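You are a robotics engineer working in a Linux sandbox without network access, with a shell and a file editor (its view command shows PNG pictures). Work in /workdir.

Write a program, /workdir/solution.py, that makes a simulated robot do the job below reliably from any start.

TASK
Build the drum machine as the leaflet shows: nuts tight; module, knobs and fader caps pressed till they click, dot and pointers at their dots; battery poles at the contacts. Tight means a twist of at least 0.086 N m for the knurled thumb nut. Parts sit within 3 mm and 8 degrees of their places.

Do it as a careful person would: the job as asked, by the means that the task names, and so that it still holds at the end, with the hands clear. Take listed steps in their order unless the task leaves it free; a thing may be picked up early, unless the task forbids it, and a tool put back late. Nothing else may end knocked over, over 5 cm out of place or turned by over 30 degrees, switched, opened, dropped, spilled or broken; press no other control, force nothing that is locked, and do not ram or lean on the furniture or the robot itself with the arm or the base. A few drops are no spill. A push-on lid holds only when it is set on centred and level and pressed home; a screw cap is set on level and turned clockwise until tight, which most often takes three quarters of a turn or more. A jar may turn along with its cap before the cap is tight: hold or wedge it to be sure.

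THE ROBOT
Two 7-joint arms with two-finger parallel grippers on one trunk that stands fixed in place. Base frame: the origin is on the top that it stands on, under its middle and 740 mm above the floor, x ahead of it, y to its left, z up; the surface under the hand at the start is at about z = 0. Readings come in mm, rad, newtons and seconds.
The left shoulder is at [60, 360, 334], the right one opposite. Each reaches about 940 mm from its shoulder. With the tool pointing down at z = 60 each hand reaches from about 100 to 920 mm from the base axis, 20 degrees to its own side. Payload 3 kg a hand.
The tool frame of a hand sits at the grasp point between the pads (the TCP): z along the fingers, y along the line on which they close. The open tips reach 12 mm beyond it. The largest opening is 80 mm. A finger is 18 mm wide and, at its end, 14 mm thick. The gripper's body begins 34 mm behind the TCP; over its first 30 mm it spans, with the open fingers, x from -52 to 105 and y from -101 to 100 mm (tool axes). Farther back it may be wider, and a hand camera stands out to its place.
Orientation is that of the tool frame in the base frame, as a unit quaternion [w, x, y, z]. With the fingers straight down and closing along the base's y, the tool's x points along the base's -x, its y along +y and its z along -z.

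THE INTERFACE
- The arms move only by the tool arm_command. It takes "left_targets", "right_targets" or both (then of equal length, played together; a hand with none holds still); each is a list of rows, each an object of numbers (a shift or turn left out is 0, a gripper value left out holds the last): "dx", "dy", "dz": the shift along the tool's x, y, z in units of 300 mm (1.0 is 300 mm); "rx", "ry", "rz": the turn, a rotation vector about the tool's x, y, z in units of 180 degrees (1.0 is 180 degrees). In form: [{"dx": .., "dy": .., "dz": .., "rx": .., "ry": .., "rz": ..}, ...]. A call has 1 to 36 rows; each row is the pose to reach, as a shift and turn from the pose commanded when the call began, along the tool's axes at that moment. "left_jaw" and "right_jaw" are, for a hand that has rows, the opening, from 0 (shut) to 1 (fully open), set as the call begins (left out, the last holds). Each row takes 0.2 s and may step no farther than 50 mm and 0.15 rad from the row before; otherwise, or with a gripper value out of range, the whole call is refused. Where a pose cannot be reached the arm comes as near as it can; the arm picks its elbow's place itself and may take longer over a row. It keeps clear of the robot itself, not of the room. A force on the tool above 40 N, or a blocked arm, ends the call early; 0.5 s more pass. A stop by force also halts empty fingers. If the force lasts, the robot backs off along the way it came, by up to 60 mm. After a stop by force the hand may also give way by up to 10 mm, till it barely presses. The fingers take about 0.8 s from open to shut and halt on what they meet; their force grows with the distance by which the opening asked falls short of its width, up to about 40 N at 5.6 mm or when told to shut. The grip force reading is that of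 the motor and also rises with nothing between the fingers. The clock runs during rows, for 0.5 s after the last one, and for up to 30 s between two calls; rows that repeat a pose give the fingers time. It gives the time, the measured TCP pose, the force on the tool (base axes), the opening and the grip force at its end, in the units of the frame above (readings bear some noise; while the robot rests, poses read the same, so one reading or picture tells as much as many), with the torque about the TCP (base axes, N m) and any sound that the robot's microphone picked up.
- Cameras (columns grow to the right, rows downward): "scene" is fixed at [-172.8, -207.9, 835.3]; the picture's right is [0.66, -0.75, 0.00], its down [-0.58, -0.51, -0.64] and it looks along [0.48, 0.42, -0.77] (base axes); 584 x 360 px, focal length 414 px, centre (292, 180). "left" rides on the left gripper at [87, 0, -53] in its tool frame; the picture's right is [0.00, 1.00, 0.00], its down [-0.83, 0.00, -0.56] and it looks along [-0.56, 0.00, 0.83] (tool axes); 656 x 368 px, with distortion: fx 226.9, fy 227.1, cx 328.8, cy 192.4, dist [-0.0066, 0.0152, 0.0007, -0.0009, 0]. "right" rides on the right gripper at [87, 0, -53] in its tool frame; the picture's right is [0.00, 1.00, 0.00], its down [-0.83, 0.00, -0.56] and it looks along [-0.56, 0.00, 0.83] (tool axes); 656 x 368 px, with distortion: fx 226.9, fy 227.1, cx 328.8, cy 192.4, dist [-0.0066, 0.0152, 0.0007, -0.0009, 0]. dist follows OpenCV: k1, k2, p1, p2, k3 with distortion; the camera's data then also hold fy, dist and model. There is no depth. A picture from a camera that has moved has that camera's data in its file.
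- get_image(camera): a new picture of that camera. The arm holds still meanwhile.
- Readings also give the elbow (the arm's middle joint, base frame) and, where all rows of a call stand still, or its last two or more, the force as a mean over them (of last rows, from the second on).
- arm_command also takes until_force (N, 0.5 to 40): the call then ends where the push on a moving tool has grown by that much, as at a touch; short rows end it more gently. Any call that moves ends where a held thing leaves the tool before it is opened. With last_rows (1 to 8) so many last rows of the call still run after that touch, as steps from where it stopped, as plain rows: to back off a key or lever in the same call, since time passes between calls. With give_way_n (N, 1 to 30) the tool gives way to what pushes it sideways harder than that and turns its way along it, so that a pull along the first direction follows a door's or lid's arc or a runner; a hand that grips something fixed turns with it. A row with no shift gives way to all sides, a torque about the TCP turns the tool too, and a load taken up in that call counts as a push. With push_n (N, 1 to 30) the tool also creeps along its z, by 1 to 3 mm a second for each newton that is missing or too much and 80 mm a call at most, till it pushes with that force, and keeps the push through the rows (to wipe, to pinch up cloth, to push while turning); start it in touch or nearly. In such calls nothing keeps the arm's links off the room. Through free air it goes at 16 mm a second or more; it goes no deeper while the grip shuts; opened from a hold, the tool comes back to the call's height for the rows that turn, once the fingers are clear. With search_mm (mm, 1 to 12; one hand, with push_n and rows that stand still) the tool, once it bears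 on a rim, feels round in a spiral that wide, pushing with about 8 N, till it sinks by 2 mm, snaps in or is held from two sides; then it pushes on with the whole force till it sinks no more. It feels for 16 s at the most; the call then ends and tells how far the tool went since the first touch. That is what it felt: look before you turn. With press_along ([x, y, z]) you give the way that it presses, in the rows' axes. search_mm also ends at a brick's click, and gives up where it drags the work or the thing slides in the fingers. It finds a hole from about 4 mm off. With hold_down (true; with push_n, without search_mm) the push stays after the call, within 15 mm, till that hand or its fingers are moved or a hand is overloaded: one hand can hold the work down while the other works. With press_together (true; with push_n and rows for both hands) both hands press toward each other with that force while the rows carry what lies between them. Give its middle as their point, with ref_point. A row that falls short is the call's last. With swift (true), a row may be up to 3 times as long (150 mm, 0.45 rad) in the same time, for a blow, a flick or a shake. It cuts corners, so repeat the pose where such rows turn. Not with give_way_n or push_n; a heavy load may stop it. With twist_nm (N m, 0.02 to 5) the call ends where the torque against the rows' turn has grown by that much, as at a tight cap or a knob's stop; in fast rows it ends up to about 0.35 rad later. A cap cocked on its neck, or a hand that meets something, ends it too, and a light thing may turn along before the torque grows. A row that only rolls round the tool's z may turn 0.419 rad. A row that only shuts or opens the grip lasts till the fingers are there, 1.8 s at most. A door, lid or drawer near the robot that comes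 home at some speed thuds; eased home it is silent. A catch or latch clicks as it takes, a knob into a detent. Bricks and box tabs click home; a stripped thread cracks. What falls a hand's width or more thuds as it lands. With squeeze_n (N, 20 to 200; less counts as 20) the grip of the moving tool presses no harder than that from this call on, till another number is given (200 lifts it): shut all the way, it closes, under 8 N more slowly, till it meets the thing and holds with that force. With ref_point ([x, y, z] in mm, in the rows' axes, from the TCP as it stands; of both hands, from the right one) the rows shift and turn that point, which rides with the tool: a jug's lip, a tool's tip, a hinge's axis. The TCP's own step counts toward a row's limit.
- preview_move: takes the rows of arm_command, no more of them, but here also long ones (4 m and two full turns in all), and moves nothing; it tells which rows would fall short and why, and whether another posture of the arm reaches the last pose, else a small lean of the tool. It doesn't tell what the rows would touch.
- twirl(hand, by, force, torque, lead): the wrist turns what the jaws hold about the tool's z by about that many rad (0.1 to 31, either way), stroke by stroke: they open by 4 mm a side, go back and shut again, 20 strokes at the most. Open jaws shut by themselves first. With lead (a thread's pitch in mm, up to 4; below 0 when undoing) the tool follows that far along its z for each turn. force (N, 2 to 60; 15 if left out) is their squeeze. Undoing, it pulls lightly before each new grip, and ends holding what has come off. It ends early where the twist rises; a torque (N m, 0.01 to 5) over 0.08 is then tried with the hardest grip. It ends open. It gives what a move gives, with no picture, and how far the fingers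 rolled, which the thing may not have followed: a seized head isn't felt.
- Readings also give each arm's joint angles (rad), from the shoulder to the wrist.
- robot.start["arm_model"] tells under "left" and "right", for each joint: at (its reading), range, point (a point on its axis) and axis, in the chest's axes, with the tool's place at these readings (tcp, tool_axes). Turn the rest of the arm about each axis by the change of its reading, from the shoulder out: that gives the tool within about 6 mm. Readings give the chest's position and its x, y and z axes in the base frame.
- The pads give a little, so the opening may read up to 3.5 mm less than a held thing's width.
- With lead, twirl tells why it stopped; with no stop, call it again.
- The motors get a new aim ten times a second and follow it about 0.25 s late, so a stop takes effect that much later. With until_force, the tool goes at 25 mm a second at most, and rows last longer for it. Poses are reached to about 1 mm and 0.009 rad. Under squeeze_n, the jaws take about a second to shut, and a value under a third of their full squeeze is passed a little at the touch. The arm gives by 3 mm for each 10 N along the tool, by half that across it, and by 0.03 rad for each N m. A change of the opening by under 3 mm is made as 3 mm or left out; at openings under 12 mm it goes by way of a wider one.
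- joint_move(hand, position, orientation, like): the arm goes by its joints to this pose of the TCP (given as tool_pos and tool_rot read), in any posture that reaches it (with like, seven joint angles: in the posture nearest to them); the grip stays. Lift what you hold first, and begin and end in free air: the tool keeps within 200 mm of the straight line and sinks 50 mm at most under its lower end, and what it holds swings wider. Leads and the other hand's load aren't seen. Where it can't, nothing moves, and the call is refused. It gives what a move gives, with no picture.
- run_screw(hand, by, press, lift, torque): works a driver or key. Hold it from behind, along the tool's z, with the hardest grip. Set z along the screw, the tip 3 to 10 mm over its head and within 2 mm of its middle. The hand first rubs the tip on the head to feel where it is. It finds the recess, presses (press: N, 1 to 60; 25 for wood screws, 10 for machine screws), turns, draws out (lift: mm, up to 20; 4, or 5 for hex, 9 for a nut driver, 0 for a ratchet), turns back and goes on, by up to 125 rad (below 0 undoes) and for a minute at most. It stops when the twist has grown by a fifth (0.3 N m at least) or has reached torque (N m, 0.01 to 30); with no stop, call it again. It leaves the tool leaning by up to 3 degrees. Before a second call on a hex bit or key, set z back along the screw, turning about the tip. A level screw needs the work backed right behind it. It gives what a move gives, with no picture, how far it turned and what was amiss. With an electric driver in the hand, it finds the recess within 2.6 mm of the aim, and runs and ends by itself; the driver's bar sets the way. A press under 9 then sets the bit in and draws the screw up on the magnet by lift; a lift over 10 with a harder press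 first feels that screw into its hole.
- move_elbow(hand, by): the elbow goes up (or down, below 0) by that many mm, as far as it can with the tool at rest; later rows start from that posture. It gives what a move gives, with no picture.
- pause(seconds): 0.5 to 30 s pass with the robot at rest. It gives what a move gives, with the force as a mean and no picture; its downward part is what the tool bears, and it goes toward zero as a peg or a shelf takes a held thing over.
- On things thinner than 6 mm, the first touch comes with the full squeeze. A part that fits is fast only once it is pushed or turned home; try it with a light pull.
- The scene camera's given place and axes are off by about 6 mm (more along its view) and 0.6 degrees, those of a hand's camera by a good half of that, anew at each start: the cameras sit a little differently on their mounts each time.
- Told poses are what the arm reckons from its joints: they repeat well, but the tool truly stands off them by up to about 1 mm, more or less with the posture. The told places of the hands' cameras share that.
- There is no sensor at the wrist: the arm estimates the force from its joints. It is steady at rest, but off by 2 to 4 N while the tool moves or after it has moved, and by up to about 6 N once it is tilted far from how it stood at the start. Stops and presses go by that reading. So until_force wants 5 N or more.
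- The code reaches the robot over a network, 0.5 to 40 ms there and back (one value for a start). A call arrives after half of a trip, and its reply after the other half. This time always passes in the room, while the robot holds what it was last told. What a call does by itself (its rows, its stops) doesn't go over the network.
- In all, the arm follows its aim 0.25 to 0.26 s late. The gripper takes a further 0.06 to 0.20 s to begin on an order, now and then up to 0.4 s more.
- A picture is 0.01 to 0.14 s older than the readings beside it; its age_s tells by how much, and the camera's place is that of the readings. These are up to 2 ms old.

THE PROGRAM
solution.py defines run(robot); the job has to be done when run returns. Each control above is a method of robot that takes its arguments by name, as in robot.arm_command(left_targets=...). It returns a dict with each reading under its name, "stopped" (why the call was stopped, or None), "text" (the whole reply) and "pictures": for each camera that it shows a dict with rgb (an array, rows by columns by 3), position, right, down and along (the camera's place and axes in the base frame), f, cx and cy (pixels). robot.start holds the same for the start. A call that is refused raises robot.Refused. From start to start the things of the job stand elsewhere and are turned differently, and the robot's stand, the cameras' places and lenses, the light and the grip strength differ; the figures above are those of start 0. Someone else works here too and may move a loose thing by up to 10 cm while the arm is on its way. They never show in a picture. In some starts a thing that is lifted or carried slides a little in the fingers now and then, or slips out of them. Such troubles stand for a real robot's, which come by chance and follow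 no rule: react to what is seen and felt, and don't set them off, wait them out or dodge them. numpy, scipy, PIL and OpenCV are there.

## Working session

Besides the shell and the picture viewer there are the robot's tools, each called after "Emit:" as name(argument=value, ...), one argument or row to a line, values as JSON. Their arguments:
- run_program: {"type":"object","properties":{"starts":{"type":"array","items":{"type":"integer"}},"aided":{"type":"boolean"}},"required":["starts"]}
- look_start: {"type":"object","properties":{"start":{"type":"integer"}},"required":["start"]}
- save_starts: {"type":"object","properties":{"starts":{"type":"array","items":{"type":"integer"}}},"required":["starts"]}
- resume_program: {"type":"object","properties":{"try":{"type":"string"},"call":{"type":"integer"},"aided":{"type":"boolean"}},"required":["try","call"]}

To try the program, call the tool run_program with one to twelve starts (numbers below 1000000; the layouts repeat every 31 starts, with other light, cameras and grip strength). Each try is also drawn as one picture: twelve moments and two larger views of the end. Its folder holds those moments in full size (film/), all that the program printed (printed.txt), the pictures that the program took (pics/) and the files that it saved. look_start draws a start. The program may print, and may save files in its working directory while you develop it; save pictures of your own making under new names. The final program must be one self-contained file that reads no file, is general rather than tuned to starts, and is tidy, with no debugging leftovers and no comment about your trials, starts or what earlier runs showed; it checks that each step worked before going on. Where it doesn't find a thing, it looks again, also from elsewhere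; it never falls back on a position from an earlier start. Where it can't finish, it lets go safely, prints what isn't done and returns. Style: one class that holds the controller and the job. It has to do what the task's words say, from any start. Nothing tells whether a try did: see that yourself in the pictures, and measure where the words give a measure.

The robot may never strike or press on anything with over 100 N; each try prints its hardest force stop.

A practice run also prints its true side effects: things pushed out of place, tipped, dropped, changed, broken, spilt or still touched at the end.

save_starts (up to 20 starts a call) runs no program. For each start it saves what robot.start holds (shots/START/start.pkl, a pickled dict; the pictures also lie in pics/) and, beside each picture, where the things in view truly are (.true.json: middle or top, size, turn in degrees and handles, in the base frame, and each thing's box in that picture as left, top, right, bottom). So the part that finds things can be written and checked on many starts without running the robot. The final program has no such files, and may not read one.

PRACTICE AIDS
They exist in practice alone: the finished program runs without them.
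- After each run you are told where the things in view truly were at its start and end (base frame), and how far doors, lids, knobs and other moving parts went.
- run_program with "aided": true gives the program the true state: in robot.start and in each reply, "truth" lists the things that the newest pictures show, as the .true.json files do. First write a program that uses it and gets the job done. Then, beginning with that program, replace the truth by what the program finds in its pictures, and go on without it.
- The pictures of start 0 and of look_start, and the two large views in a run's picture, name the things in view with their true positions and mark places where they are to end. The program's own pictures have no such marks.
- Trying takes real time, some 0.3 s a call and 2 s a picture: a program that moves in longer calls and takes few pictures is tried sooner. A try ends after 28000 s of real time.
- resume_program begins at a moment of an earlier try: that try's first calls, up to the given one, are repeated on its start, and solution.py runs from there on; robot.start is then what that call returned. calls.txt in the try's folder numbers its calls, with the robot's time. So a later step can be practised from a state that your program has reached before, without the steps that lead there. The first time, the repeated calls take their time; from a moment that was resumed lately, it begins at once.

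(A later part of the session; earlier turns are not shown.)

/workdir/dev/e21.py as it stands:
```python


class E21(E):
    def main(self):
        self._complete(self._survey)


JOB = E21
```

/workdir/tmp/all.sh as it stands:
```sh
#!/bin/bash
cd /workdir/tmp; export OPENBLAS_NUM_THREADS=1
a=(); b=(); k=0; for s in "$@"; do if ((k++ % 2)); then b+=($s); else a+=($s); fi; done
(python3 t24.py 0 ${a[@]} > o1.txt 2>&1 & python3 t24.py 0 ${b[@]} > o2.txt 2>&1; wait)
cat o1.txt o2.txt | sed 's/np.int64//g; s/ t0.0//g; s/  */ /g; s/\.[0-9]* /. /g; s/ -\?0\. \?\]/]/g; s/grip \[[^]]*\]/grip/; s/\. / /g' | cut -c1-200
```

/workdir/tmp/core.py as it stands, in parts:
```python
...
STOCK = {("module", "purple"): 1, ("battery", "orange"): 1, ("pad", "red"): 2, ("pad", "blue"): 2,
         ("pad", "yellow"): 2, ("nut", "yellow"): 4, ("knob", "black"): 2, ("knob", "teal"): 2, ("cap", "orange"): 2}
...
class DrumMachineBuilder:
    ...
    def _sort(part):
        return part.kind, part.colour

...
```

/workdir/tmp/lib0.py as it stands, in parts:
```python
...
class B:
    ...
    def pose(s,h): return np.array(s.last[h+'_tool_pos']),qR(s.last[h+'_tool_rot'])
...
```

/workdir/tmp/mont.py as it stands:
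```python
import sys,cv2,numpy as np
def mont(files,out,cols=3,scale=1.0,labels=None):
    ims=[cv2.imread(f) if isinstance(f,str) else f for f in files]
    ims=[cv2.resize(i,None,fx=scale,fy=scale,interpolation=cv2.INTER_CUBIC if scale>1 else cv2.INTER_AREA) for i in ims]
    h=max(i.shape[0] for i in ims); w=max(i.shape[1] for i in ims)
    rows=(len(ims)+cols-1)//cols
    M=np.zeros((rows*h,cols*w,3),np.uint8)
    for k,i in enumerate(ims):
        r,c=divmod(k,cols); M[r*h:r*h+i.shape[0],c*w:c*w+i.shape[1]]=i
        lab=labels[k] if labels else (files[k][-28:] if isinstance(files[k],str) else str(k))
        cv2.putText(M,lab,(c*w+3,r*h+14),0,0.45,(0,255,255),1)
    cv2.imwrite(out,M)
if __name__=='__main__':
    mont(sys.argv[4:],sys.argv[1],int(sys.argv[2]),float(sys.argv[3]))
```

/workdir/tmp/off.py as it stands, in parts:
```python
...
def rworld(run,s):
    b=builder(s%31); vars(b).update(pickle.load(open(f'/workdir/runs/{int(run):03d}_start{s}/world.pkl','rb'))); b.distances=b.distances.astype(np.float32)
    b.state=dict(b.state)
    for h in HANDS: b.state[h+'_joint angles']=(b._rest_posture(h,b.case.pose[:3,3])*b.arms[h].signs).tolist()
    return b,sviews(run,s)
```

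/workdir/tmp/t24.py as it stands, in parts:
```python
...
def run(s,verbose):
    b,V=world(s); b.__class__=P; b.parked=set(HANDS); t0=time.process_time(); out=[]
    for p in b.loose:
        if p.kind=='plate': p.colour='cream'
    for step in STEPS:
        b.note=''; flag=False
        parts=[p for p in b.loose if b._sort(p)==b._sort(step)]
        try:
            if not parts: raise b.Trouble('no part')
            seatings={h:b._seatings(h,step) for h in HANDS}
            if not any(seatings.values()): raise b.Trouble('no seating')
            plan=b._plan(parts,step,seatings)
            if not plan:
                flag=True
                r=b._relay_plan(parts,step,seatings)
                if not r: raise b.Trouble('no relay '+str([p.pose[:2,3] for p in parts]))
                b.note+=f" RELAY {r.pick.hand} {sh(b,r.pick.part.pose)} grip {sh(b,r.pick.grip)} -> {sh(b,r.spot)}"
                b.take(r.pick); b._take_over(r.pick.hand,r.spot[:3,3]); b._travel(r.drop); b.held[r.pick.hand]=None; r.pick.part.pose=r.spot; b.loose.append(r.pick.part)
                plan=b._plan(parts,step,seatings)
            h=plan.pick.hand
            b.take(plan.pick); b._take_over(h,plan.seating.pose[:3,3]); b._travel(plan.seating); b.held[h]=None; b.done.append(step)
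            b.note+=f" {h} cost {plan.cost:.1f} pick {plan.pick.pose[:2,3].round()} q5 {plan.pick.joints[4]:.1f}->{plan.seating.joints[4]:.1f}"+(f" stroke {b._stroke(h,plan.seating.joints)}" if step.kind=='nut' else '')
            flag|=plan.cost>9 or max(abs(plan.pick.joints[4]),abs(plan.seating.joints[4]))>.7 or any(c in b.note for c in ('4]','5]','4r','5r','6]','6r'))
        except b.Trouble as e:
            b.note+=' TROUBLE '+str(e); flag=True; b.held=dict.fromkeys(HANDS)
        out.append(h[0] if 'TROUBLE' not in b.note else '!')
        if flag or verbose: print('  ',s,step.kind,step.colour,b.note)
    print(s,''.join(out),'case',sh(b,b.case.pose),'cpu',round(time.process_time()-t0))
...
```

Emit:
run_program(
  starts=[47,48,49,50,51,52,53,54,55,56,57,58],
  aided=true,
)

```text
start 47: the program ran to its end; ended at 82 s after 48 calls; force stops 0; side effects: none; picture: runs/037_start47/film.png
truly, at the start (base frame, mm): drum machine case middle [314.0, -26.0, 26.0], turned -82.0 degrees; square battery middle [482.0, 86.0, 9.0], turned -118.0 degrees; red drum pad middle [356.0, -260.0, 9.0], turned -65.0 degrees; blue drum pad middle [526.0, -337.0, 9.0], turned 127.0 degrees; yellow drum pad middle [470.0, 19.0, 9.0], turned 84.0 degrees; blue drum pad middle [197.0, -329.0, 9.0], turned 139.0 degrees; yellow drum pad middle [481.0, -95.0, 9.0], turned 41.0 degrees; red drum pad middle [190.0, -235.0, 9.0], turned -69.0 degrees; face plate middle [295.0, 256.0, 9.0], turned -146.0 degrees; sound module middle [494.0, 246.0, 8.0], turned -65.0 degrees; knurled thumb nut middle [263.0, -256.0, 6.0], turned 3.0 degrees; knurled thumb nut middle [277.0, -192.0, 6.0], turned 73.0 degrees; knurled thumb nut middle [183.0, -399.0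, 6.0], turned 75.0 degrees; black pointer knob middle [340.0, -188.0, 9.0], turned 29.0 degrees; teal pointer knob middle [260.0, -301.0, 9.0], turned 19.0 degrees; black pointer knob middle [461.0, -295.0, 9.0], turned -28.0 degrees
truly, at the end (base frame, mm): drum machine case middle [314.0, -26.0, 26.0], turned -82.0 degrees; square battery middle [482.0, 86.0, 9.0], turned -118.0 degrees; red drum pad middle [356.0, -260.0, 9.0], turned -65.0 degrees; blue drum pad middle [526.0, -337.0, 9.0], turned 127.0 degrees; yellow drum pad middle [470.0, 19.0, 9.0], turned 84.0 degrees; blue drum pad middle [197.0, -329.0, 9.0], turned 139.0 degrees; yellow drum pad middle [481.0, -95.0, 9.0], turned 41.0 degrees; red drum pad middle [190.0, -235.0, 9.0], turned -69.0 degrees; face plate middle [295.0, 256.0, 9.0], turned -146.0 degrees; knurled thumb nut middle [114.0, -188.0, 6.0], turned -61.0 degrees; knurled thumb nut middle [277.0, -192.0, 6.0], turned 73.0 degrees; knurled thumb nut middle [183.0, -399.0, 6.0], turned 75.0 degrees; black pointer knob middle [340.0, -188.0, 9.0], turned 29.0 degrees; teal pointer knob middle [260.0, -301.0, 9.0], turned 19.0 degrees; black pointer knob middle [461.0, -295.0, 9.0], turned -28.0 degrees; teal pointer knob middle [410.0, -380.0, 9.0], turned 49.0 degrees

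start 48: the program ran to its end; ended at 81 s after 49 calls; force stops 0; side effects: none; picture: runs/037_start48/film.png
truly, at the start (base frame, mm): drum machine case middle [320.0, -115.0, 26.0], turned -90.0 degrees; square battery middle [451.0, -6.0, 9.0], turned 89.0 degrees; red drum pad middle [465.0, -166.0, 9.0], turned -101.0 degrees; blue drum pad middle [352.0, -389.0, 9.0], turned -117.0 degrees; yellow drum pad middle [483.0, -433.0, 9.0], turned 103.0 degrees; blue drum pad middle [361.0, -291.0, 9.0], turned -175.0 degrees; yellow drum pad middle [179.0, -125.0, 9.0], turned -151.0 degrees; red drum pad middle [401.0, -471.0, 9.0], turned 57.0 degrees; face plate middle [172.0, 176.0, 9.0], turned 106.0 degrees; sound module middle [335.0, 162.0, 8.0], turned 15.0 degrees; knurled thumb nut middle [493.0, -72.0, 6.0], turned -55.0 degrees; knurled thumb nut middle [286.0, -452.0, 6.0], turned -44.0 degrees; knurled thumb nut middle [343.0, -336.0, 6.0], turned 170.0 degrees; knurled thumb nut middle [488.0, -292.0, 6.0], turned -41.0 degrees; black pointer knob middle [417.0, -279.0, 9.0], turned -102.0 degrees; teal pointer knob middle [345.0, -444.0, 9.0], turned -74.0 degrees
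truly, at the end (base frame, mm): drum machine case middle [320.0, -115.0, 26.0], turned -90.0 degrees; square battery middle [451.0, -6.0, 9.0], turned 89.0 degrees; red drum pad middle [465.0, -166.0, 9.0], turned -101.0 degrees; blue drum pad middle [352.0, -389.0, 9.0], turned -117.0 degrees; yellow drum pad middle [483.0, -433.0, 9.0], turned 103.0 degrees; blue drum pad middle [361.0, -291.0, 9.0], turned -175.0 degrees; yellow drum pad middle [179.0, -125.0, 9.0], turned -151.0 degrees; red drum pad middle [401.0, -471.0, 9.0], turned 57.0 degrees; face plate middle [172.0, 176.0, 9.0], turned 106.0 degrees; sound module middle [335.0, 162.0, 8.0], turned 15.0 degrees; knurled thumb nut middle [493.0, -72.0, 6.0], turned -55.0 degrees; knurled thumb nut middle [286.0, -452.0, 6.0], turned -44.0 degrees; knurled thumb nut middle [343.0, -336.0, 6.0], turned 170.0 degrees; knurled thumb nut middle [488.0, -292.0, 6.0], turned -41.0 degrees; black pointer knob middle [417.0, -279.0, 9.0], turned -102.0 degrees; teal pointer knob middle [345.0, -444.0, 9.0], turned -74.0 degrees

start 49: the program ran to its end; ended at 81 s after 50 calls; force stops 0; side effects: none; picture: runs/037_start49/film.png
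truly, at the start (base frame, mm): drum machine case middle [270.0, 85.0, 26.0], turned -90.0 degrees; square battery middle [452.0, 395.0, 9.0], turned 178.0 degrees; red drum pad middle [60.0, -123.0, 9.0], turned 53.0 degrees; blue drum pad middle [544.0, -242.0, 9.0], turned 167.0 degrees; yellow drum pad middle [97.0, 124.0, 9.0], turned -151.0 degrees; blue drum pad middle [339.0, -240.0, 9.0], turned 31.0 degrees; yellow drum pad middle [313.0, -109.0, 9.0], turned -108.0 degrees; red drum pad middle [414.0, 11.0, 9.0], turned 99.0 degrees; face plate middle [267.0, 401.0, 9.0], turned 93.0 degrees; sound module middle [441.0, 128.0, 8.0], turned 119.0 degrees; knurled thumb nut middle [83.0, -66.0, 6.0], turned 57.0 degrees; knurled thumb nut middle [249.0, -189.0, 6.0], turned -18.0 degrees; knurled thumb nut middle [152.0, -156.0, 6.0], turned 4.0 degrees; knurled thumb nut middle [186.0, -96.0, 6.0], turned 134.0 degrees; black pointer knob middle [377.0, -81.0, 9.0], turned 46.0 degrees; teal pointer knob middle [440.0, -164.0, 9.0], turned 123.0 degrees
truly, at the end (base frame, mm): drum machine case middle [270.0, 85.0, 26.0], turned -90.0 degrees; square battery middle [452.0, 395.0, 9.0], turned 178.0 degrees; red drum pad middle [60.0, -123.0, 9.0], turned 53.0 degrees; blue drum pad middle [544.0, -242.0, 9.0], turned 167.0 degrees; yellow drum pad middle [97.0, 124.0, 9.0], turned -151.0 degrees; blue drum pad middle [339.0, -240.0, 9.0], turned 31.0 degrees; yellow drum pad middle [313.0, -109.0, 9.0], turned -108.0 degrees; red drum pad middle [414.0, 11.0, 9.0], turned 99.0 degrees; face plate middle [267.0, 401.0, 9.0], turned 93.0 degrees; sound module middle [441.0, 128.0, 8.0], turned 119.0 degrees; knurled thumb nut middle [83.0, -66.0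, 6.0], turned 57.0 degrees; knurled thumb nut middle [249.0, -189.0, 6.0], turned -18.0 degrees; knurled thumb nut middle [152.0, -156.0, 6.0], turned 4.0 degrees; knurled thumb nut middle [186.0, -96.0, 6.0], turned 134.0 degrees; black pointer knob middle [377.0, -81.0, 9.0], turned 46.0 degrees; teal pointer knob middle [440.0, -164.0, 9.0], turned 123.0 degrees

start 50: the program ran to its end; ended at 81 s after 48 calls; force stops 0; side effects: none; picture: runs/037_start50/film.png
truly, at the start (base frame, mm): drum machine case middle [320.0, 85.0, 26.0], turned -90.0 degrees; square battery middle [458.0, 414.0, 9.0], turned -85.0 degrees; red drum pad middle [172.0, 123.0, 9.0], turned -15.0 degrees; blue drum pad middle [98.0, -236.0, 9.0], turned -118.0 degrees; yellow drum pad middle [146.0, 17.0, 9.0], turned 95.0 degrees; blue drum pad middle [440.0, -249.0, 9.0], turned -127.0 degrees; yellow drum pad middle [231.0, -88.0, 9.0], turned 152.0 degrees; red drum pad middle [222.0, -250.0, 9.0], turned 122.0 degrees; face plate middle [260.0, 418.0, 9.0], turned 177.0 degrees; sound module middle [494.0, 219.0, 8.0], turned -117.0 degrees; knurled thumb nut middle [496.0, -294.0, 6.0], turned -83.0 degrees; knurled thumb nut middle [448.0, 168.0, 6.0], turned -166.0 degrees; knurled thumb nut middle [115.0, -98.0, 6.0], turned 147.0 degrees; knurled thumb nut middle [469.0, -79.0, 6.0], turned 145.0 degrees; black pointer knob middle [359.0, -123.0, 9.0], turned 16.0 degrees; teal pointer knob middle [306.0, -117.0, 9.0], turned -125.0 degrees
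truly, at the end (base frame, mm): drum machine case middle [320.0, 85.0, 26.0], turned -90.0 degrees; square battery middle [458.0, 414.0, 9.0], turned -85.0 degrees; red drum pad middle [172.0, 123.0, 9.0], turned -15.0 degrees; blue drum pad middle [98.0, -236.0, 9.0], turned -118.0 degrees; yellow drum pad middle [146.0, 17.0, 9.0], turned 95.0 degrees; blue drum pad middle [440.0, -249.0, 9.0], turned -127.0 degrees; yellow drum pad middle [231.0, -88.0, 9.0], turned 152.0 degrees; red drum pad middle [222.0, -250.0, 9.0], turned 122.0 degrees; face plate middle [260.0, 418.0, 9.0], turned 177.0 degrees; sound module middle [494.0, 219.0, 8.0], turned -117.0 degrees; knurled thumb nut middle [496.0, -294.0, 6.0], turned -83.0 degrees; knurled thumb nut middle [448.0, 168.0, 6.0], turned -166.0 degrees; knurled thumb nut middle [115.0, -98.0, 6.0], turned 147.0 degrees; knurled thumb nut middle [469.0, -79.0, 6.0], turned 145.0 degrees; black pointer knob middle [359.0, -123.0, 9.0], turned 16.0 degrees; teal pointer knob middle [306.0, -117.0, 9.0], turned -125.0 degrees

start 51: the program ran to its end; ended at 83 s after 49 calls; force stops 0; side effects: none; picture: runs/037_start51/film.png
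truly, at the start (base frame, mm): drum machine case middle [276.0, 21.0, 26.0], turned -177.0 degrees; square battery middle [475.0, 206.0, 9.0], turned 110.0 degrees; blue drum pad middle [555.0, -331.0, 9.0], turned -57.0 degrees; blue drum pad middle [251.0, -279.0, 9.0], turned -127.0 degrees; yellow drum pad middle [476.0, -271.0, 9.0], turned -95.0 degrees; red drum pad middle [449.0, 73.0, 9.0], turned 112.0 degrees; face plate middle [322.0, 308.0, 9.0], turned 6.0 degrees; sound module middle [556.0, 283.0, 8.0], turned 173.0 degrees; knurled thumb nut middle [327.0, -264.0, 6.0], turned 4.0 degrees; knurled thumb nut middle [387.0, -220.0, 6.0], turned 102.0 degrees; knurled thumb nut middle [421.0, -268.0, 6.0], turned -57.0 degrees; knurled thumb nut middle [197.0, -358.0, 6.0], turned 107.0 degrees; black pointer knob middle [391.0, -118.0, 9.0], turned 143.0 degrees; teal pointer knob middle [330.0, -352.0, 9.0], turned -19.0 degrees; black pointer knob middle [368.0, -264.0, 9.0], turned -134.0 degrees; teal pointer knob middle [459.0, -360.0, 9.0], turned -1.0 degrees
truly, at the end (base frame, mm): drum machine case middle [276.0, 21.0, 26.0], turned -177.0 degrees; square battery middle [475.0, 206.0, 9.0], turned 110.0 degrees; red drum pad middle [168.0, -211.0, 9.0], turned 89.0 degrees; blue drum pad middle [555.0, -331.0, 9.0], turned -57.0 degrees; yellow drum pad middle [215.0, -155.0, 9.0], turned 173.0 degrees; blue drum pad middle [251.0, -279.0, 9.0], turned -127.0 degrees; yellow drum pad middle [476.0, -271.0, 9.0], turned -95.0 degrees; red drum pad middle [449.0, 73.0, 9.0], turned 112.0 degrees; face plate middle [322.0, 308.0, 9.0], turned 6.0 degrees; sound module middle [556.0, 283.0, 8.0], turned 173.0 degrees; knurled thumb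 nut middle [327.0, -264.0, 6.0], turned 4.0 degrees; knurled thumb nut middle [387.0, -220.0, 6.0], turned 102.0 degrees; knurled thumb nut middle [421.0, -268.0, 6.0], turned -57.0 degrees; knurled thumb nut middle [197.0, -358.0, 6.0], turned 107.0 degrees; black pointer knob middle [391.0, -118.0, 9.0], turned 143.0 degrees; teal pointer knob middle [330.0, -352.0, 9.0], turned -19.0 degrees

start 52: the program ran to its end; ended at 79 s after 47 calls; force stops 0; side effects: none; picture: runs/037_start52/film.png
truly, at the start (base frame, mm): drum machine case middle [353.0, -9.0, 26.0], turned -174.0 degrees; square battery middle [475.0, 180.0, 9.0], turned 73.0 degrees; red drum pad middle [179.0, -11.0, 9.0], turned 97.0 degrees; blue drum pad middle [231.0, -232.0, 9.0], turned -175.0 degrees; yellow drum pad middle [366.0, -250.0, 9.0], turned -81.0 degrees; blue drum pad middle [238.0, -343.0, 9.0], turned 158.0 degrees; yellow drum pad middle [532.0, -209.0, 9.0], turned 138.0 degrees; red drum pad middle [208.0, 144.0, 9.0], turned -128.0 degrees; face plate middle [302.0, 301.0, 9.0], turned -174.0 degrees; sound module middle [495.0, 297.0, 8.0], turned 47.0 degrees; knurled thumb nut middle [335.0, -199.0, 6.0], turned 66.0 degrees; knurled thumb nut middle [182.0, -252.0, 6.0], turned -45.0 degrees; knurled thumb nut middle [605.0, -285.0, 6.0], turned 169.0 degrees; black pointer knob middle [346.0, -139.0, 9.0], turned 88.0 degrees; teal pointer knob middle [434.0, -282.0, 9.0], turned 152.0 degrees; black pointer knob middle [417.0, -189.0, 9.0], turned -103.0 degrees
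truly, at the end (base frame, mm): drum machine case middle [353.0, -9.0, 26.0], turned -174.0 degrees; square battery middle [475.0, 180.0, 9.0], turned 73.0 degrees; blue drum pad middle [231.0, -232.0, 9.0], turned -175.0 degrees; yellow drum pad middle [366.0, -250.0, 9.0], turned -81.0 degrees; blue drum pad middle [238.0, -343.0, 9.0], turned 158.0 degrees; yellow drum pad middle [532.0, -209.0, 9.0], turned 138.0 degrees; red drum pad middle [208.0, 144.0, 9.0], turned -128.0 degrees; face plate middle [302.0, 301.0, 9.0], turned -174.0 degrees; sound module middle [495.0, 297.0, 8.0], turned 47.0 degrees; knurled thumb nut middle [335.0, -199.0, 6.0], turned 66.0 degrees; knurled thumb nut middle [91.0, -72.0, 6.0], turned 140.0 degrees; knurled thumb nut middle [605.0, -285.0, 6.0], turned 169.0 degrees; black pointer knob middle [346.0, -139.0, 9.0], turned 88.0 degrees; teal pointer knob middle [434.0, -282.0, 9.0], turned 152.0 degrees; black pointer knob middle [417.0, -189.0, 9.0], turned -103.0 degrees; teal pointer knob middle [474.0, -228.0, 9.0], turned -7.0 degrees

start 53: the program ran to its end; ended at 84 s after 50 calls; force stops 0; side effects: none; picture: runs/037_start53/film.png
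truly, at the start (base frame, mm): drum machine case middle [271.0, 127.0, 26.0], turned -157.0 degrees; square battery middle [459.0, 143.0, 9.0], turned -174.0 degrees; red drum pad middle [315.0, -118.0, 9.0], turned -99.0 degrees; yellow drum pad middle [129.0, -65.0, 9.0], turned -178.0 degrees; blue drum pad middle [276.0, -234.0, 9.0], turned 179.0 degrees; yellow drum pad middle [423.0, -279.0, 9.0], turned -146.0 degrees; red drum pad middle [584.0, -236.0, 9.0], turned 105.0 degrees; face plate middle [345.0, 423.0, 9.0], turned -37.0 degrees; sound module middle [600.0, 364.0, 8.0], turned 126.0 degrees; knurled thumb nut middle [228.0, -141.0, 6.0], turned -169.0 degrees; knurled thumb nut middle [459.0, 3.0, 6.0], turned 16.0 degrees; knurled thumb nut middle [225.0, -224.0, 6.0], turned 165.0 degrees; knurled thumb nut middle [487.0, -225.0, 6.0], turned 56.0 degrees; black pointer knob middle [235.0, -56.0, 9.0], turned 62.0 degrees; teal pointer knob middle [410.0, -45.0, 9.0], turned -30.0 degrees; black pointer knob middle [372.0, -174.0, 9.0], turned -58.0 degrees
truly, at the end (base frame, mm): drum machine case middle [271.0, 127.0, 26.0], turned -157.0 degrees; square battery middle [459.0, 143.0, 9.0], turned -174.0 degrees; red drum pad middle [315.0, -118.0, 9.0], turned -99.0 degrees; yellow drum pad middle [129.0, -65.0, 9.0], turned -178.0 degrees; blue drum pad middle [276.0, -234.0, 9.0], turned 179.0 degrees; yellow drum pad middle [423.0, -279.0, 9.0], turned -146.0 degrees; red drum pad middle [584.0, -236.0, 9.0], turned 105.0 degrees; face plate middle [345.0, 423.0, 9.0], turned -37.0 degrees; sound module middle [600.0, 364.0, 8.0], turned 126.0 degrees; knurled thumb nut middle [459.0, 3.0, 6.0], turned 16.0 degrees; knurled thumb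 nut middle [225.0, -224.0, 6.0], turned 165.0 degrees; knurled thumb nut middle [487.0, -225.0, 6.0], turned 56.0 degrees; black pointer knob middle [235.0, -56.0, 9.0], turned 62.0 degrees; teal pointer knob middle [410.0, -45.0, 9.0], turned -30.0 degrees; black pointer knob middle [372.0, -174.0, 9.0], turned -58.0 degrees; teal pointer knob middle [370.0, -227.0, 9.0], turned -4.0 degrees

start 54: the program ran to its end; ended at 81 s after 48 calls; force stops 0; side effects: none; picture: runs/037_start54/film.png
truly, at the start (base frame, mm): drum machine case middle [294.0, 64.0, 26.0], turned -89.0 degrees; square battery middle [459.0, 199.0, 9.0], turned -169.0 degrees; red drum pad middle [279.0, -139.0, 9.0], turned -32.0 degrees; blue drum pad middle [351.0, -166.0, 9.0], turned -23.0 degrees; yellow drum pad middle [263.0, -273.0, 9.0], turned -98.0 degrees; blue drum pad middle [182.0, -237.0, 9.0], turned -105.0 degrees; yellow drum pad middle [484.0, -207.0, 9.0], turned 51.0 degrees; red drum pad middle [129.0, -67.0, 9.0], turned -171.0 degrees; face plate middle [275.0, 400.0, 9.0], turned -66.0 degrees; sound module middle [458.0, 353.0, 8.0], turned -177.0 degrees; knurled thumb nut middle [154.0, 51.0, 6.0], turned 173.0 degrees; knurled thumb nut middle [414.0, -178.0, 6.0], turned 145.0 degrees; knurled thumb nut middle [620.0, -165.0, 6.0], turned 95.0 degrees; knurled thumb nut middle [142.0, -113.0, 6.0], turned 171.0 degrees; black pointer knob middle [341.0, -106.0, 9.0], turned -89.0 degrees; teal pointer knob middle [368.0, -277.0, 9.0], turned -2.0 degrees
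truly, at the end (base frame, mm): drum machine case middle [294.0, 64.0, 26.0], turned -89.0 degrees; square battery middle [459.0, 199.0, 9.0], turned -169.0 degrees; red drum pad middle [279.0, -139.0, 9.0], turned -32.0 degrees; blue drum pad middle [351.0, -166.0, 9.0], turned -23.0 degrees; yellow drum pad middle [263.0, -273.0, 9.0], turned -98.0 degrees; blue drum pad middle [182.0, -237.0, 9.0], turned -105.0 degrees; yellow drum pad middle [484.0, -207.0, 9.0], turned 51.0 degrees; red drum pad middle [129.0, -67.0, 9.0], turned -171.0 degrees; face plate middle [275.0, 400.0, 9.0], turned -66.0 degrees; sound module middle [458.0, 353.0, 8.0], turned -177.0 degrees; knurled thumb nut middle [154.0, 51.0, 6.0], turned 173.0 degrees; knurled thumb nut middle [414.0, -178.0, 6.0], turned 145.0 degrees; knurled thumb nut middle [620.0, -165.0, 6.0], turned 95.0 degrees; knurled thumb nut middle [142.0, -113.0, 6.0], turned 171.0 degrees; black pointer knob middle [341.0, -106.0, 9.0], turned -89.0 degrees; teal pointer knob middle [368.0, -277.0, 9.0], turned -2.0 degrees

start 55: the program ran to its end; ended at 92 s after 55 calls; force stops 0; side effects: none; picture: runs/037_start55/film.png
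truly, at the start (base frame, mm): drum machine case middle [295.0, 321.0, 26.0], turned -111.0 degrees; square battery middle [484.0, 619.0, 9.0], turned -43.0 degrees; red drum pad middle [111.0, -58.0, 9.0], turned 54.0 degrees; blue drum pad middle [84.0, 167.0, 9.0], turned -123.0 degrees; yellow drum pad middle [226.0, 43.0, 9.0], turned -116.0 degrees; blue drum pad middle [489.0, 204.0, 9.0], turned -89.0 degrees; yellow drum pad middle [519.0, -3.0, 9.0], turned 99.0 degrees; red drum pad middle [285.0, 121.0, 9.0], turned 34.0 degrees; face plate middle [216.0, 617.0, 9.0], turned -38.0 degrees; sound module middle [455.0, 332.0, 8.0], turned -110.0 degrees; knurled thumb nut middle [433.0, -89.0, 6.0], turned -85.0 degrees; knurled thumb nut middle [242.0, -30.0, 6.0], turned -14.0 degrees; knurled thumb nut middle [354.0, -69.0, 6.0], turned -32.0 degrees; knurled thumb nut middle [257.0, -83.0, 6.0], turned 56.0 degrees; black pointer knob middle [355.0, 132.0, 9.0], turned -66.0 degrees; teal pointer knob middle [321.0, -23.0, 9.0], turned -85.0 degrees
truly, at the end (base frame, mm): drum machine case middle [295.0, 321.0, 26.0], turned -111.0 degrees; square battery middle [484.0, 619.0, 9.0], turned -43.0 degrees; red drum pad middle [111.0, -58.0, 9.0], turned 54.0 degrees; blue drum pad middle [84.0, 167.0, 9.0], turned -123.0 degrees; yellow drum pad middle [226.0, 43.0, 9.0], turned -116.0 degrees; blue drum pad middle [489.0, 204.0, 9.0], turned -89.0 degrees; yellow drum pad middle [519.0, -3.0, 9.0], turned 99.0 degrees; red drum pad middle [285.0, 121.0, 9.0], turned 34.0 degrees; face plate middle [216.0, 617.0, 9.0], turned -38.0 degrees; sound module middle [455.0, 332.0, 8.0], turned -110.0 degrees; knurled thumb nut middle [433.0, -89.0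, 6.0], turned -85.0 degrees; knurled thumb nut middle [242.0, -30.0, 6.0], turned -14.0 degrees; knurled thumb nut middle [354.0, -69.0, 6.0], turned -32.0 degrees; knurled thumb nut middle [257.0, -83.0, 6.0], turned 56.0 degrees; black pointer knob middle [355.0, 132.0, 9.0], turned -66.0 degrees; teal pointer knob middle [321.0, -23.0, 9.0], turned -85.0 degrees

start 56: the program ran to its end; ended at 85 s after 50 calls; force stops 0; side effects: none; picture: runs/037_start56/film.png
truly, at the start (base frame, mm): drum machine case middle [361.0, 83.0, 26.0], turned -179.0 degrees; square battery middle [143.0, 23.0, 9.0], turned 108.0 degrees; red drum pad middle [187.0, -134.0, 9.0], turned -93.0 degrees; yellow drum pad middle [336.0, -60.0, 9.0], turned 159.0 degrees; blue drum pad middle [187.0, -216.0, 9.0], turned 59.0 degrees; yellow drum pad middle [369.0, -159.0, 9.0], turned 170.0 degrees; red drum pad middle [177.0, -76.0, 9.0], turned 102.0 degrees; sound module middle [446.0, 457.0, 8.0], turned -47.0 degrees; knurled thumb nut middle [193.0, -3.0, 6.0], turned 143.0 degrees; knurled thumb nut middle [567.0, -221.0, 6.0], turned 42.0 degrees; knurled thumb nut middle [514.0, -169.0, 6.0], turned -83.0 degrees; knurled thumb nut middle [336.0, -284.0, 6.0], turned 57.0 degrees; black pointer knob middle [440.0, -46.0, 9.0], turned -57.0 degrees; teal pointer knob middle [382.0, -252.0, 9.0], turned -139.0 degrees; black pointer knob middle [447.0, -137.0, 9.0], turned 21.0 degrees; teal pointer knob middle [518.0, -286.0, 9.0], turned -75.0 degrees
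truly, at the end (base frame, mm): drum machine case middle [361.0, 83.0, 26.0], turned -179.0 degrees; square battery middle [143.0, 23.0, 9.0], turned 108.0 degrees; red drum pad middle [187.0, -134.0, 9.0], turned -93.0 degrees; yellow drum pad middle [336.0, -60.0, 9.0], turned 159.0 degrees; red drum pad middle [177.0, -76.0, 9.0], turned 102.0 degrees; face plate middle [270.0, 337.0, 9.0], turned -119.0 degrees; sound module middle [446.0, 457.0, 8.0], turned -47.0 degrees; knurled thumb nut middle [193.0, -3.0, 6.0], turned 143.0 degrees; drum machine leaflet middle [629.0, 85.0, 133.0], turned -90.0 degrees

start 57: the program ran to its end; ended at 85 s after 49 calls; force stops 0; side effects: none; picture: runs/037_start57/film.png
truly, at the start (base frame, mm): drum machine case middle [308.0, 101.0, 26.0], turned -85.0 degrees; square battery middle [438.0, 400.0, 9.0], turned -113.0 degrees; red drum pad middle [478.0, 75.0, 9.0], turned 168.0 degrees; blue drum pad middle [170.0, -302.0, 9.0], turned -103.0 degrees; yellow drum pad middle [243.0, -183.0, 9.0], turned 163.0 degrees; blue drum pad middle [101.0, 87.0, 9.0], turned -136.0 degrees; yellow drum pad middle [374.0, -66.0, 9.0], turned 112.0 degrees; red drum pad middle [109.0, -159.0, 9.0], turned 51.0 degrees; face plate middle [267.0, 375.0, 9.0], turned -156.0 degrees; sound module middle [578.0, 363.0, 8.0], turned 33.0 degrees; knurled thumb nut middle [231.0, -81.0, 6.0], turned 20.0 degrees; knurled thumb nut middle [450.0, 140.0, 6.0], turned 93.0 degrees; knurled thumb nut middle [460.0, 9.0, 6.0], turned 58.0 degrees; knurled thumb nut middle [400.0, -146.0, 6.0], turned 92.0 degrees; black pointer knob middle [457.0, -34.0, 9.0], turned -61.0 degrees; teal pointer knob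 middle [358.0, -133.0, 9.0], turned -47.0 degrees
truly, at the end (base frame, mm): drum machine case middle [308.0, 101.0, 26.0], turned -85.0 degrees; square battery middle [438.0, 400.0, 9.0], turned -113.0 degrees; red drum pad middle [478.0, 75.0, 9.0], turned 168.0 degrees; blue drum pad middle [170.0, -302.0, 9.0], turned -103.0 degrees; yellow drum pad middle [243.0, -183.0, 9.0], turned 163.0 degrees; blue drum pad middle [101.0, 87.0, 9.0], turned -136.0 degrees; yellow drum pad middle [374.0, -66.0, 9.0], turned 112.0 degrees; red drum pad middle [109.0, -159.0, 9.0], turned 51.0 degrees; face plate middle [267.0, 375.0, 9.0], turned -156.0 degrees; sound module middle [578.0, 363.0, 8.0], turned 33.0 degrees; knurled thumb nut middle [231.0, -81.0, 6.0], turned 20.0 degrees; knurled thumb nut middle [450.0, 140.0, 6.0], turned 93.0 degrees; knurled thumb nut middle [460.0, 9.0, 6.0], turned 58.0 degrees; knurled thumb nut middle [400.0, -146.0, 6.0], turned 92.0 degrees; black pointer knob middle [457.0, -34.0, 9.0], turned -61.0 degrees; teal pointer knob middle [358.0, -133.0, 9.0], turned -47.0 degrees

start 58: the program ran to its end; ended at 82 s after 49 calls; force stops 0; side effects: none; picture: runs/037_start58/film.png
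truly, at the start (base frame, mm): drum machine case middle [320.0, 85.0, 26.0], turned -90.0 degrees; square battery middle [419.0, 335.0, 9.0], turned -167.0 degrees; red drum pad middle [129.0, 106.0, 9.0], turned -43.0 degrees; blue drum pad middle [488.0, -233.0, 9.0], turned 16.0 degrees; yellow drum pad middle [216.0, -95.0, 9.0], turned 137.0 degrees; blue drum pad middle [88.0, -182.0, 9.0], turned -93.0 degrees; yellow drum pad middle [70.0, -73.0, 9.0], turned -118.0 degrees; red drum pad middle [224.0, -162.0, 9.0], turned 63.0 degrees; face plate middle [255.0, 403.0, 9.0], turned -74.0 degrees; sound module middle [458.0, 220.0, 8.0], turned 125.0 degrees; knurled thumb nut middle [283.0, -180.0, 6.0], turned -130.0 degrees; knurled thumb nut middle [331.0, -275.0, 6.0], turned -63.0 degrees; knurled thumb nut middle [451.0, 88.0, 6.0], turned 45.0 degrees; knurled thumb nut middle [492.0, 131.0, 6.0], turned 4.0 degrees; black pointer knob middle [466.0, 10.0, 9.0], turned -63.0 degrees; teal pointer knob middle [359.0, -67.0, 9.0], turned -103.0 degrees
truly, at the end (base frame, mm): drum machine case middle [320.0, 85.0, 26.0], turned -90.0 degrees; square battery middle [419.0, 335.0, 9.0], turned -167.0 degrees; red drum pad middle [129.0, 106.0, 9.0], turned -43.0 degrees; blue drum pad middle [488.0, -233.0, 9.0], turned 16.0 degrees; yellow drum pad middle [216.0, -95.0, 9.0], turned 137.0 degrees; blue drum pad middle [88.0, -182.0, 9.0], turned -93.0 degrees; yellow drum pad middle [70.0, -73.0, 9.0], turned -118.0 degrees; red drum pad middle [224.0, -162.0, 9.0], turned 63.0 degrees; face plate middle [255.0, 403.0, 9.0], turned -74.0 degrees; sound module middle [458.0, 220.0, 8.0], turned 125.0 degrees; knurled thumb nut middle [283.0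, -180.0, 6.0], turned -130.0 degrees; knurled thumb nut middle [331.0, -275.0, 6.0], turned -63.0 degrees; knurled thumb nut middle [451.0, 88.0, 6.0], turned 45.0 degrees; knurled thumb nut middle [492.0, 131.0, 6.0], turned 4.0 degrees; teal pointer knob middle [359.0, -67.0, 9.0], turned -103.0 degrees; black pointer knob middle [410.0, -144.0, 9.0], turned -144.0 degrees
```

```bash
cd /workdir
cat >> tmp/off.py <<'E'
_world2=world
def world(s,fresh=False):
    """the newest survey of a layout"""
    ds=[d for d in sorted(glob.glob('/workdir/runs/*_start*/world.pkl')) if int(d.split('/')[-2].split('start')[1])%31==s and int(d.split('/')[-2][:3])>=36]
    if not ds: return _world2(s,fresh)
    r,st=ds[-1].split('/')[-2].split('_start'); b,V=rworld(r,int(st)); b.runid=(r,st)
    return b,V[:16]
E
cat > tmp/t55.py <<'E'
from off import *
from collections import Counter
run=sys.argv[1]
for s in map(int,sys.argv[2:]):
    b,V=rworld(run,s); T={}
    for m in V.meta[:16]:
        for t in m.truth or []: T[t['name'],tuple(np.round(np.array(t['centre'][:2])/3))]=t
    out=[]
    for p in b.loose:
        c=[t for t in T.values() if p.kind in t['name'] and (p.kind not in('pad','knob') or p.colour in t['name'])]
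        d=min([np.hypot(*(np.array(t['centre'][:2])-p.pose[:2,3])) for t in c],default=999)
        if d>5: out.append(f"{p.colour} {p.kind} {p.pose[:2,3].round()} d{d:.0f} s{p.score:.1f}")
    miss=Counter(STOCK)-Counter(b._sort(p) for p in b.loose)
    print(s,s%31,len(b.loose),'missing',dict(miss),out)
E
cd tmp; python3 t55.py 37 47 48 49 50 51 52 53 54 55 56 57 58; sed -i 's/b._travel(r.drop)/b._travel(b._dip(r.pick.hand,r.spot@r.pick.grip,0.,r.pick.opening,(),r.pick.joints))/; s/            if not plan:$/            if not plan or plan.cost>FLIP and b._cheapest([plan,b._relay_plan(parts,step,seatings)]).spot is not None:/' t24.py; time ./all.sh 16 17 18 19 20 21 22 23 24 25 26 27
```

```text
47 16 19 missing {} ['orange battery [479.  78.] d8 s6.3', 'orange cap [ 383. -314.] d999 s7.0', 'teal knob [ 411. -381.] d171 s6.4', 'orange cap [ 469. -168.] d999 s5.2']
48 17 17 missing {('knob', 'black'): 2} ['orange cap [ 484. -116.] d999 s3.9', 'teal knob [ 429. -389.] d100 s3.9', 'orange cap [ 548. -363.] d999 s3.4']
49 18 19 missing {} ['orange battery [446. 396.] d6 s4.7', 'teal knob [ 402. -243.] d88 s5.6', 'orange cap [ 387. -161.] d999 s5.1', 'orange cap [ 516. -173.] d999 s5.0', 'black knob [ 323. -164.] d99 s1.5']
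50 19 19 missing {} ['orange cap [499.  64.] d999 s6.9', 'orange cap [ 379. -215.] d999 s5.9', 'orange battery [458. 406.] d8 s4.6', 'teal knob [ 280. -290.] d175 s4.2', 'black knob [ 409. -125.] d50 s2.3']
51 20 19 missing {} ['orange cap [ 396. -338.] d999 s6.8', 'orange cap [444. -64.] d999 s4.9']
52 21 17 missing {('knob', 'black'): 2} ['orange cap [ 429. -325.] d999 s6.8', 'orange cap [ 421. -141.] d999 s6.6', 'teal knob [ 474. -229.] d67 s4.5']
53 22 19 missing {} ['orange battery [450. 142.] d9 s6.2', 'teal knob [ 369. -229.] d188 s5.2', 'orange cap [341. -71.] d999 s5.1', 'orange cap [400. -89.] d999 s4.7', 'black knob [ 405. -901.] d728 s0.3']
54 23 19 missing {} ['orange battery [450. 197.] d9 s5.5', 'orange cap [441.  -5.] d999 s5.7', 'orange cap [496. -64.] d999 s5.7', 'teal knob [ 559. -245.] d194 s5.0', 'black knob [ 405. -903.] d799 s0.4']
55 24 19 missing {} ['orange cap [394. 125.] d999 s7.7', 'orange cap [398.  84.] d999 s6.5', 'orange battery [491. 613.] d9 s4.7', 'teal knob [401. -13.] d81 s3.8', 'black knob [301.  33.] d113 s3.3']
56 25 18 missing {('knob', 'black'): 1} ['orange cap [ 454. -251.] d999 s5.9', 'orange cap [495. -45.] d999 s5.3']
57 26 19 missing {} ['orange battery [434. 392.] d9 s5.0', 'teal knob [ 440. -241.] d135 s5.3', 'orange cap [ 457. -169.] d999 s5.2', 'orange cap [ 498. -111.] d999 s5.1', 'black knob [ 300. -104.] d172 s1.2']
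58 27 19 missing {} ['orange battery [410. 335.] d9 s6.1', 'orange cap [ 370. -117.] d999 s6.0', 'orange cap [ 562. -222.] d999 s6.0', 'teal knob [ 512. -168.] d183 s5.5', 'black knob [ 410. -145.] d164 s0.7']
 16 battery orange RELAY left [479 78.] y60 grip y-90 t28 -> [500 280.] y60 [l2] [l1 tilt28] [l1 tilt28] [l1] left cost 1 pick [500 280.] q5 0.0->0.0
 16 pad blue RELAY left [ 198 -328.] y48 grip y180 t15 -> [ 320 -280.] y48 [r1] [l1r tilt14] [l1r tilt15] [l1 tilt15] [r1] [l1] left cost 1 pick [ 320 -280.] q5 -0.0->0.0
 16 nut yellow TROUBLE no relay [array([ 183.53, -398.57])]
 16 knob teal RELAY left [ 411 -381.] y-0 grip y-90 t15 -> [ 440 -260.] y-0 [r1] [l1 tilt15] [r1] [l1 tilt15] [l1 tilt15] [r1] [l1] left cost 1 pick [ 440 -260.] q5 0.0->-0.0
16 llrrrlllrlll!llllll case [313 -26.] y-81 cpu 14
 18 module purple RELAY right [442 129.] y120 grip y-90 -> [420 320.] y120 [l1] [r2] [l1] [r1] [r1] [l1] [r1] right cost 2 pick [420 320.] q5 -0.0->-0.3
 18 pad red [r2] [l2] [l3] left cost 6 pick [ 60 -122.] q5 0.0->1.3
 18 plate cream RELAY right [268 400.] y92 grip y90 t15 -> [360 340.] y92 [l2] [r2r] [l1r] [r1 tilt15] [r1 tilt15] [l1] [r1] right cost 2 pick [331 339.] q5 -0.2->-0.0
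 18 nut yellow RELAY left [ 83 -64.] y-0 grip y90 t15 -> [280 -80.] y-0 [r1] [l1 tilt15] [r1] [l1 tilt15] [l3] [r2] [l1] [r1] right cost 3 pick [280 -80.] q5 0.0->-0 stroke ((130), (125))
 18 knob teal [r2]
 from [304 774 685.95] y54 t6 [-0 -0 1 1 0 2.] rob 389 room 241 tame True
 to [ 402 -243 92 ] y-130 [-1 0 0 1 -0 0 1.22] rob 218 room 26 tame True
 direct rob 218 room -88 tame False other [ 0 -0 -1 1 0 2.] held False
 TROUBLE the left hand has no clear way
 18 cap orange RELAY right [ 515 -172.] y174 grip y-90 t15 -> [ 520 -200.] y174 [r2 tilt15] [r1 tilt14] [r1 tilt14] [l1] [r2] right cost 0 pick [ 520 -200.] q5 -0.0->0.0
18 rlrrrlllrlllrrrr!rr case [270 84.] y-90 cpu 27
 20 module purple RELAY left [555 283.] y174 grip y90 -> [520 280.] y174 [l2] [l1] [l2] [l2] left cost 0 pick [520 280.] q5 -0.0->-0.0
 20 nut yellow RELAY right [ 195 -358.] y-0 grip y30 t48 -> [ 360 -200.] y-0 [l2] [r2] [r1 tilt48] [r1 tilt47] [l1] [r1] right cost 2 pick [ 360 -200.] q5 -0.0->0 stroke ((45), (210))
 20 knob teal RELAY left [ 328 -353.] y-0 grip y-90 -> [ 420 -260.] y-0 [r2] [l2] [r1] [l1] [l1] [r1] [l1] left cost 1 pick [ 420 -260.] q5 0.0->-0.0
20 llllllrrrrrlrrrrlll case [276 20.] y-177 cpu 15
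 22 pad blue RELAY left [ 119 -221.] y42 grip y180 t15 -> [ 320 -140.] y42 [r2] [l2] [r1] [l1 tilt14] [l2] [r2] [l1] [r1] right cost 2 pick [ 320 -140.] q5 -0.0->0.0
 22 pad yellow RELAY right [ 422 -279.] y36 grip y-120 -> [ 440 -180.] y36 [r1] [r1] [r1] [l1] [r1] right cost 0 pick [ 440 -180.] q5 0.0->0.0
 22 nut yellow [r1] [l1] [l2] left cost 5 pick [ 224 -225.] q5 -0.0->1 stroke ((110), (145))
 22 knob black TROUBLE no relay [array([ 405.22, -900.81])]
22 llllrrrrllrllll!llr case [271 127.] y-156 cpu 18
 24 module purple RELAY left [454 331.] y72 grip y-90 -> [460 40.] y102 [l2] [l1] [l2] [r2] [l1] [r1] right cost 3 pick [460 40.] q5 -0.0->-0.0
 24 battery orange [r3] [l1] [l3] left cost 13 pick [491 613.] q5 0.0->-2.5
 24 pad red RELAY left [109 -57.] y60 grip y90 t15 -> [260 100.] y60 [r2r] [l2] [l1 tilt15] [l1 tilt14] [l3r] left cost 12 pick [260 100.] q5 0.0->-2.5
 24 pad blue TROUBLE no seating
 24 pad yellow [l4r] [r2] [l1] [r3r] right cost 20 pick [225 43.] q5 -0.0->-1.7
 24 plate cream [r4r] [l2] [l3r] left cost 6 pick [234 639.] q5 0.0->1.3
 24 nut yellow [l2] [r2] [l1] [r1r] right cost 11 pick [256 -84.] q5 -0.0->0 stroke ((20), (50))
 24 nut yellow RELAY left [432 -89.] y-0 grip y-90 t15 -> [420 -60.] y-0 [l1 tilt15] [l1 tilt15] [l1 tilt14] [l3r] left cost 13 pick [420 -60.] q5 0.0->2 stroke ((145), (110))
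 24 cap orange [r2] [l2] [l3r] left cost 7 pick [398 84.] q5 0.0->1.3
24 rlrrrl!rllrllllrrlr case [295 320.] y-110 cpu 33
 26 module purple RELAY left [577 362.] y30 grip y-90 -> [480 340.] y30 [l2] [l1] [l1] [l1] left cost 0 pick [480 340.] q5 0.0->-0.0
 26 pad red [r2] [l2] [l3] left cost 6 pick [ 108 -159.] q5 -0.0->1.3
 26 pad blue TROUBLE no relay [array([ 169.89, -300.63])]
 26 cap orange RELAY right [ 497 -111.] y54 grip y-0 t15 -> [ 440 -100.] y54 [r2] [r1 tilt15] [r1 tilt14] [r1] right cost 0 pick [ 440 -100.] q5 0.0->-0.0
26 llrrrl!lrrrrrrrrrrr case [307 100.] y-84 cpu 14
 17 module purple RELAY right [337 163.] y18 grip y90 -> [400 100.] y18 [l1] [r2] [r1] [r1] [r1] right cost 1 pick [400 100.] q5 0.0->-0.0
 17 battery orange RELAY right [451 -1.] y90 grip y-90 -> [420 120.] y90 [r1] [r1] [r1] [r2] right cost 3 pick [420 120.] q5 -0.5->-0.0
 17 pad red RELAY right [ 399 -471.] y66 grip y180 t15 -> [400 80.] y66 [r2] [r2 tilt15] [r1 tilt15] [l1] [r1] right cost 0 pick [400 80.] q5 0.0->-0.0
 17 pad blue RELAY right [ 350 -388.] y60 grip y90 t15 -> [380 100.] y60 [r1 tilt14] [l1] [r1 tilt15] [r1 tilt15] [r1] right cost 1 pick [380 100.] q5 -0.0->0.1
 17 plate cream [l2] [r2] [r2r] right cost 4 pick [142 167.] q5 0.0->-0.8
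 17 nut yellow RELAY left [ 284 -452.] y-0 grip y-60 t15 -> [ 380 -380.] y-0 [r1] [l1 tilt15] [r1] [l1 tilt15] [l2] [r2] [r1] right cost 3 pick [ 380 -380.] q5 0.0->0 stroke ((0), (260))
 17 knob black TROUBLE no part
 17 knob black TROUBLE no part
 17 knob teal RELAY right [ 343 -444.] y-0 grip y-120 t15 -> [ 400 -380.] y-0 [r2] [r1 tilt15] [r2] [r1] right cost 1 pick [ 400 -380.] q5 -0.0->-0.0
 17 cap orange RELAY right [ 548 -363.] y96 grip y-0 t15 -> [ 360 -300.] y96 [r2] [r1 tilt17] [r1 tilt14] [r1] right cost 1 pick [ 360 -300.] q5 0.0->0.0
17 rrrrrrrlrrllr!r!rrr case [ 319 -115.] y-89 cpu 23
 19 module purple RELAY left [492 218.] y60 grip y-90 -> [420 300.] y60 [l2] [l1] [l1] [l1] left cost 1 pick [420 300.] q5 0.0->0.0
 19 pad red RELAY left [ 220 -249.] y36 grip y-150 -> [ 320 -180.] y36 [r2] [l2] [l1] [l1] [l1] left cost 2 pick [ 320 -180.] q5 0.0->-0.1
 19 pad blue RELAY left [ 97 -235.] y60 grip y180 t28 -> [ 320 -180.] y60 [r1] [l1 tilt27] [r1] [l2 tilt28] [l1 tilt27] [l1] left cost 1 pick [ 320 -180.] q5 0.0->-0.0
 19 plate cream RELAY right [258 417.] y177 grip y-0 t15 -> [380 360.] y177 [l2] [r2] [r1r tilt15] [l1] [r1 tilt14] [l1] [r1] right cost 1 pick [379 331.] q5 -0.0->-0.0
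 19 nut yellow RELAY left [ 495 -295.] y-0 grip y-90 t15 -> [ 520 -240.] y-0 [r1] [l1 tilt14] [l1 tilt15] [l2] [r2] [r2] right cost 3 pick [ 520 -240.] q5 0.0->-0 stroke ((5), (250))
 19 knob teal RELAY left [ 280 -289.] y-0 grip y-90 t15 -> [ 460 -220.] y-0 [r2] [l2] [l1 tilt15] [l1 tilt14] [l1] left cost 1 pick [ 460 -220.] q5 -0.0->0.0
 19 cap orange RELAY left [498 64.] y30 grip y180 t30 -> [ 440 -100.] y60 [l1 tilt29] [r1] [l1 tilt32] [l1 tilt29] [r1] [l1] left cost 0 pick [ 440 -100.] q5 -0.0->-0.0
19 llllrlllrrrlrrrrlll case [319 84.] y-89 cpu 24
 21 module purple RELAY right [494 296.] y48 grip y-90 -> [460 260.] y48 [l1] [r3] [r1] [r1] [l1] [r1] right cost 1 pick [460 260.] q5 0.0->-0.0
 21 battery orange RELAY right [474 181.] y72 grip y-90 -> [460 260.] y102 [l1] [r1] [l1] [r1] [r1] [r1] right cost 1 pick [460 260.] q5 0.0->-0.0
 21 pad blue RELAY left [ 236 -342.] y72 grip y180 t28 -> [ 380 -240.] y72 [r2] [l2] [l1 tilt28] [l1 tilt27] [l1] left cost 0 pick [ 380 -240.] q5 -0.0->-0.0
 21 pad yellow RELAY right [ 532 -208.] y48 grip y-0 t15 -> [ 540 -240.] y48 [l2] [r2] [r1 tilt15] [r1 tilt14] [r2] right cost 0 pick [ 540 -240.] q5 -0.0->0.0
 21 knob black TROUBLE no part
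 21 knob black TROUBLE no part
21 rrlllrlrrrrll!l!lll case [348 -11.] y-174 cpu 19
 23 plate cream [l2] [l3r] left cost 6 pick [300 411.] q5 2.0->0.0
 23 nut yellow RELAY right [ 621 -165.] y-0 grip y90 t28 -> [ 540 -200.] y-0 [l2] [r2] [r1 tilt28] [r1 tilt27] [r2] right cost 1 pick [ 540 -200.] q5 -0.0->0 stroke ((95), (160))
 23 knob black TROUBLE no relay [array([ 404.79, -902 ])]
 23 knob teal RELAY left [ 368 -279.] y-0 grip y-90 t15 -> [ 440 -220.] y-0 [r2] [l2] [l1 tilt14] [l1 tilt14] [r1] [l1] left cost 1 pick [ 440 -220.] q5 -0.0->-0.0
 23 cap orange RELAY right [495 -63.] y120 grip y-90 t15 -> [460 -20.] y120 [r1 tilt15] [r1 tilt15] [r1 tilt14] [l1] [r1] right cost 0 pick [460 -20.] q5 0.0->0.0
23 llllllllllllrrr!lrr case [293 63.] y-88 cpu 15
 25 battery orange RELAY left [140 27.] y108 grip y90 -> [ 260 -120.] y108 [r1] [l1] [r1] [l1] [l1] [l1] left cost 0 pick [ 260 -120.] q5 -0.0->0.0
 25 pad blue TROUBLE no relay [array([ 72.82, -216.47])]
 25 nut yellow RELAY left [ 335 -285.] y-0 grip y-90 t15 -> [ 360 -200.] y-0 [r2] [l2] [r1] [l1 tilt15] [l1 tilt14] [l1] left cost 1 pick [ 360 -200.] q5 -0.0->0 stroke ((0), (260))
 25 knob black TROUBLE no part
 25 knob teal RELAY left [ 380 -252.] y-0 grip y-90 -> [ 360 -160.] y-0 [r1] [l1] [r1] [l1] [l1] [r1] [l1] left cost 1 pick [ 360 -160.] q5 -0.0->0.0
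 25 cap orange TROUBLE no relay [array([494.73, -45.05])]
25 llllll!lrrrrlll!ll! case [360 83.] y-179 cpu 16
 27 module purple RELAY right [457 220.] y126 grip y-90 -> [460 260.] y126 [l1] [r2] [r1] [r1] [l1] [r1] right cost 2 pick [460 260.] q5 0.1->0.0
 27 pad blue TROUBLE no relay [array([ 87.47, -182.27])]
 27 pad yellow TROUBLE no relay [array([ 69.16, -72.65])]
 27 plate cream RELAY right [254 404.] y-74 grip y180 t15 -> [320 340.] y-74 [l1] [r1r tilt14] [l1r] [r1r tilt14] [r1 tilt14] [l1] [r1] right cost 0 pick [348 348.] q5 0.0->-0.0
 27 nut yellow RELAY left [ 330 -276.] y-0 grip y-90 t15 -> [ 380 -220.] y-0 [r1] [l1 tilt15] [l1 tilt15] [l2] [r2] [l1] [r1] right cost 3 pick [ 380 -220.] q5 0.0->0 stroke ((35), (220))
 27 knob teal RELAY right [357 -67.] y-0 grip y90 -> [ 320 -100.] y-0 [r1] [r1] [r1] [l1] [r1] right cost 0 pick [ 320 -100.] q5 0.0->0.0
27 rrrllr!!rrrlrrrrrrr case [319 86.] y-90 cpu 21
real	2m6.444s
user	4m1.163s
sys	0m2.543s
```

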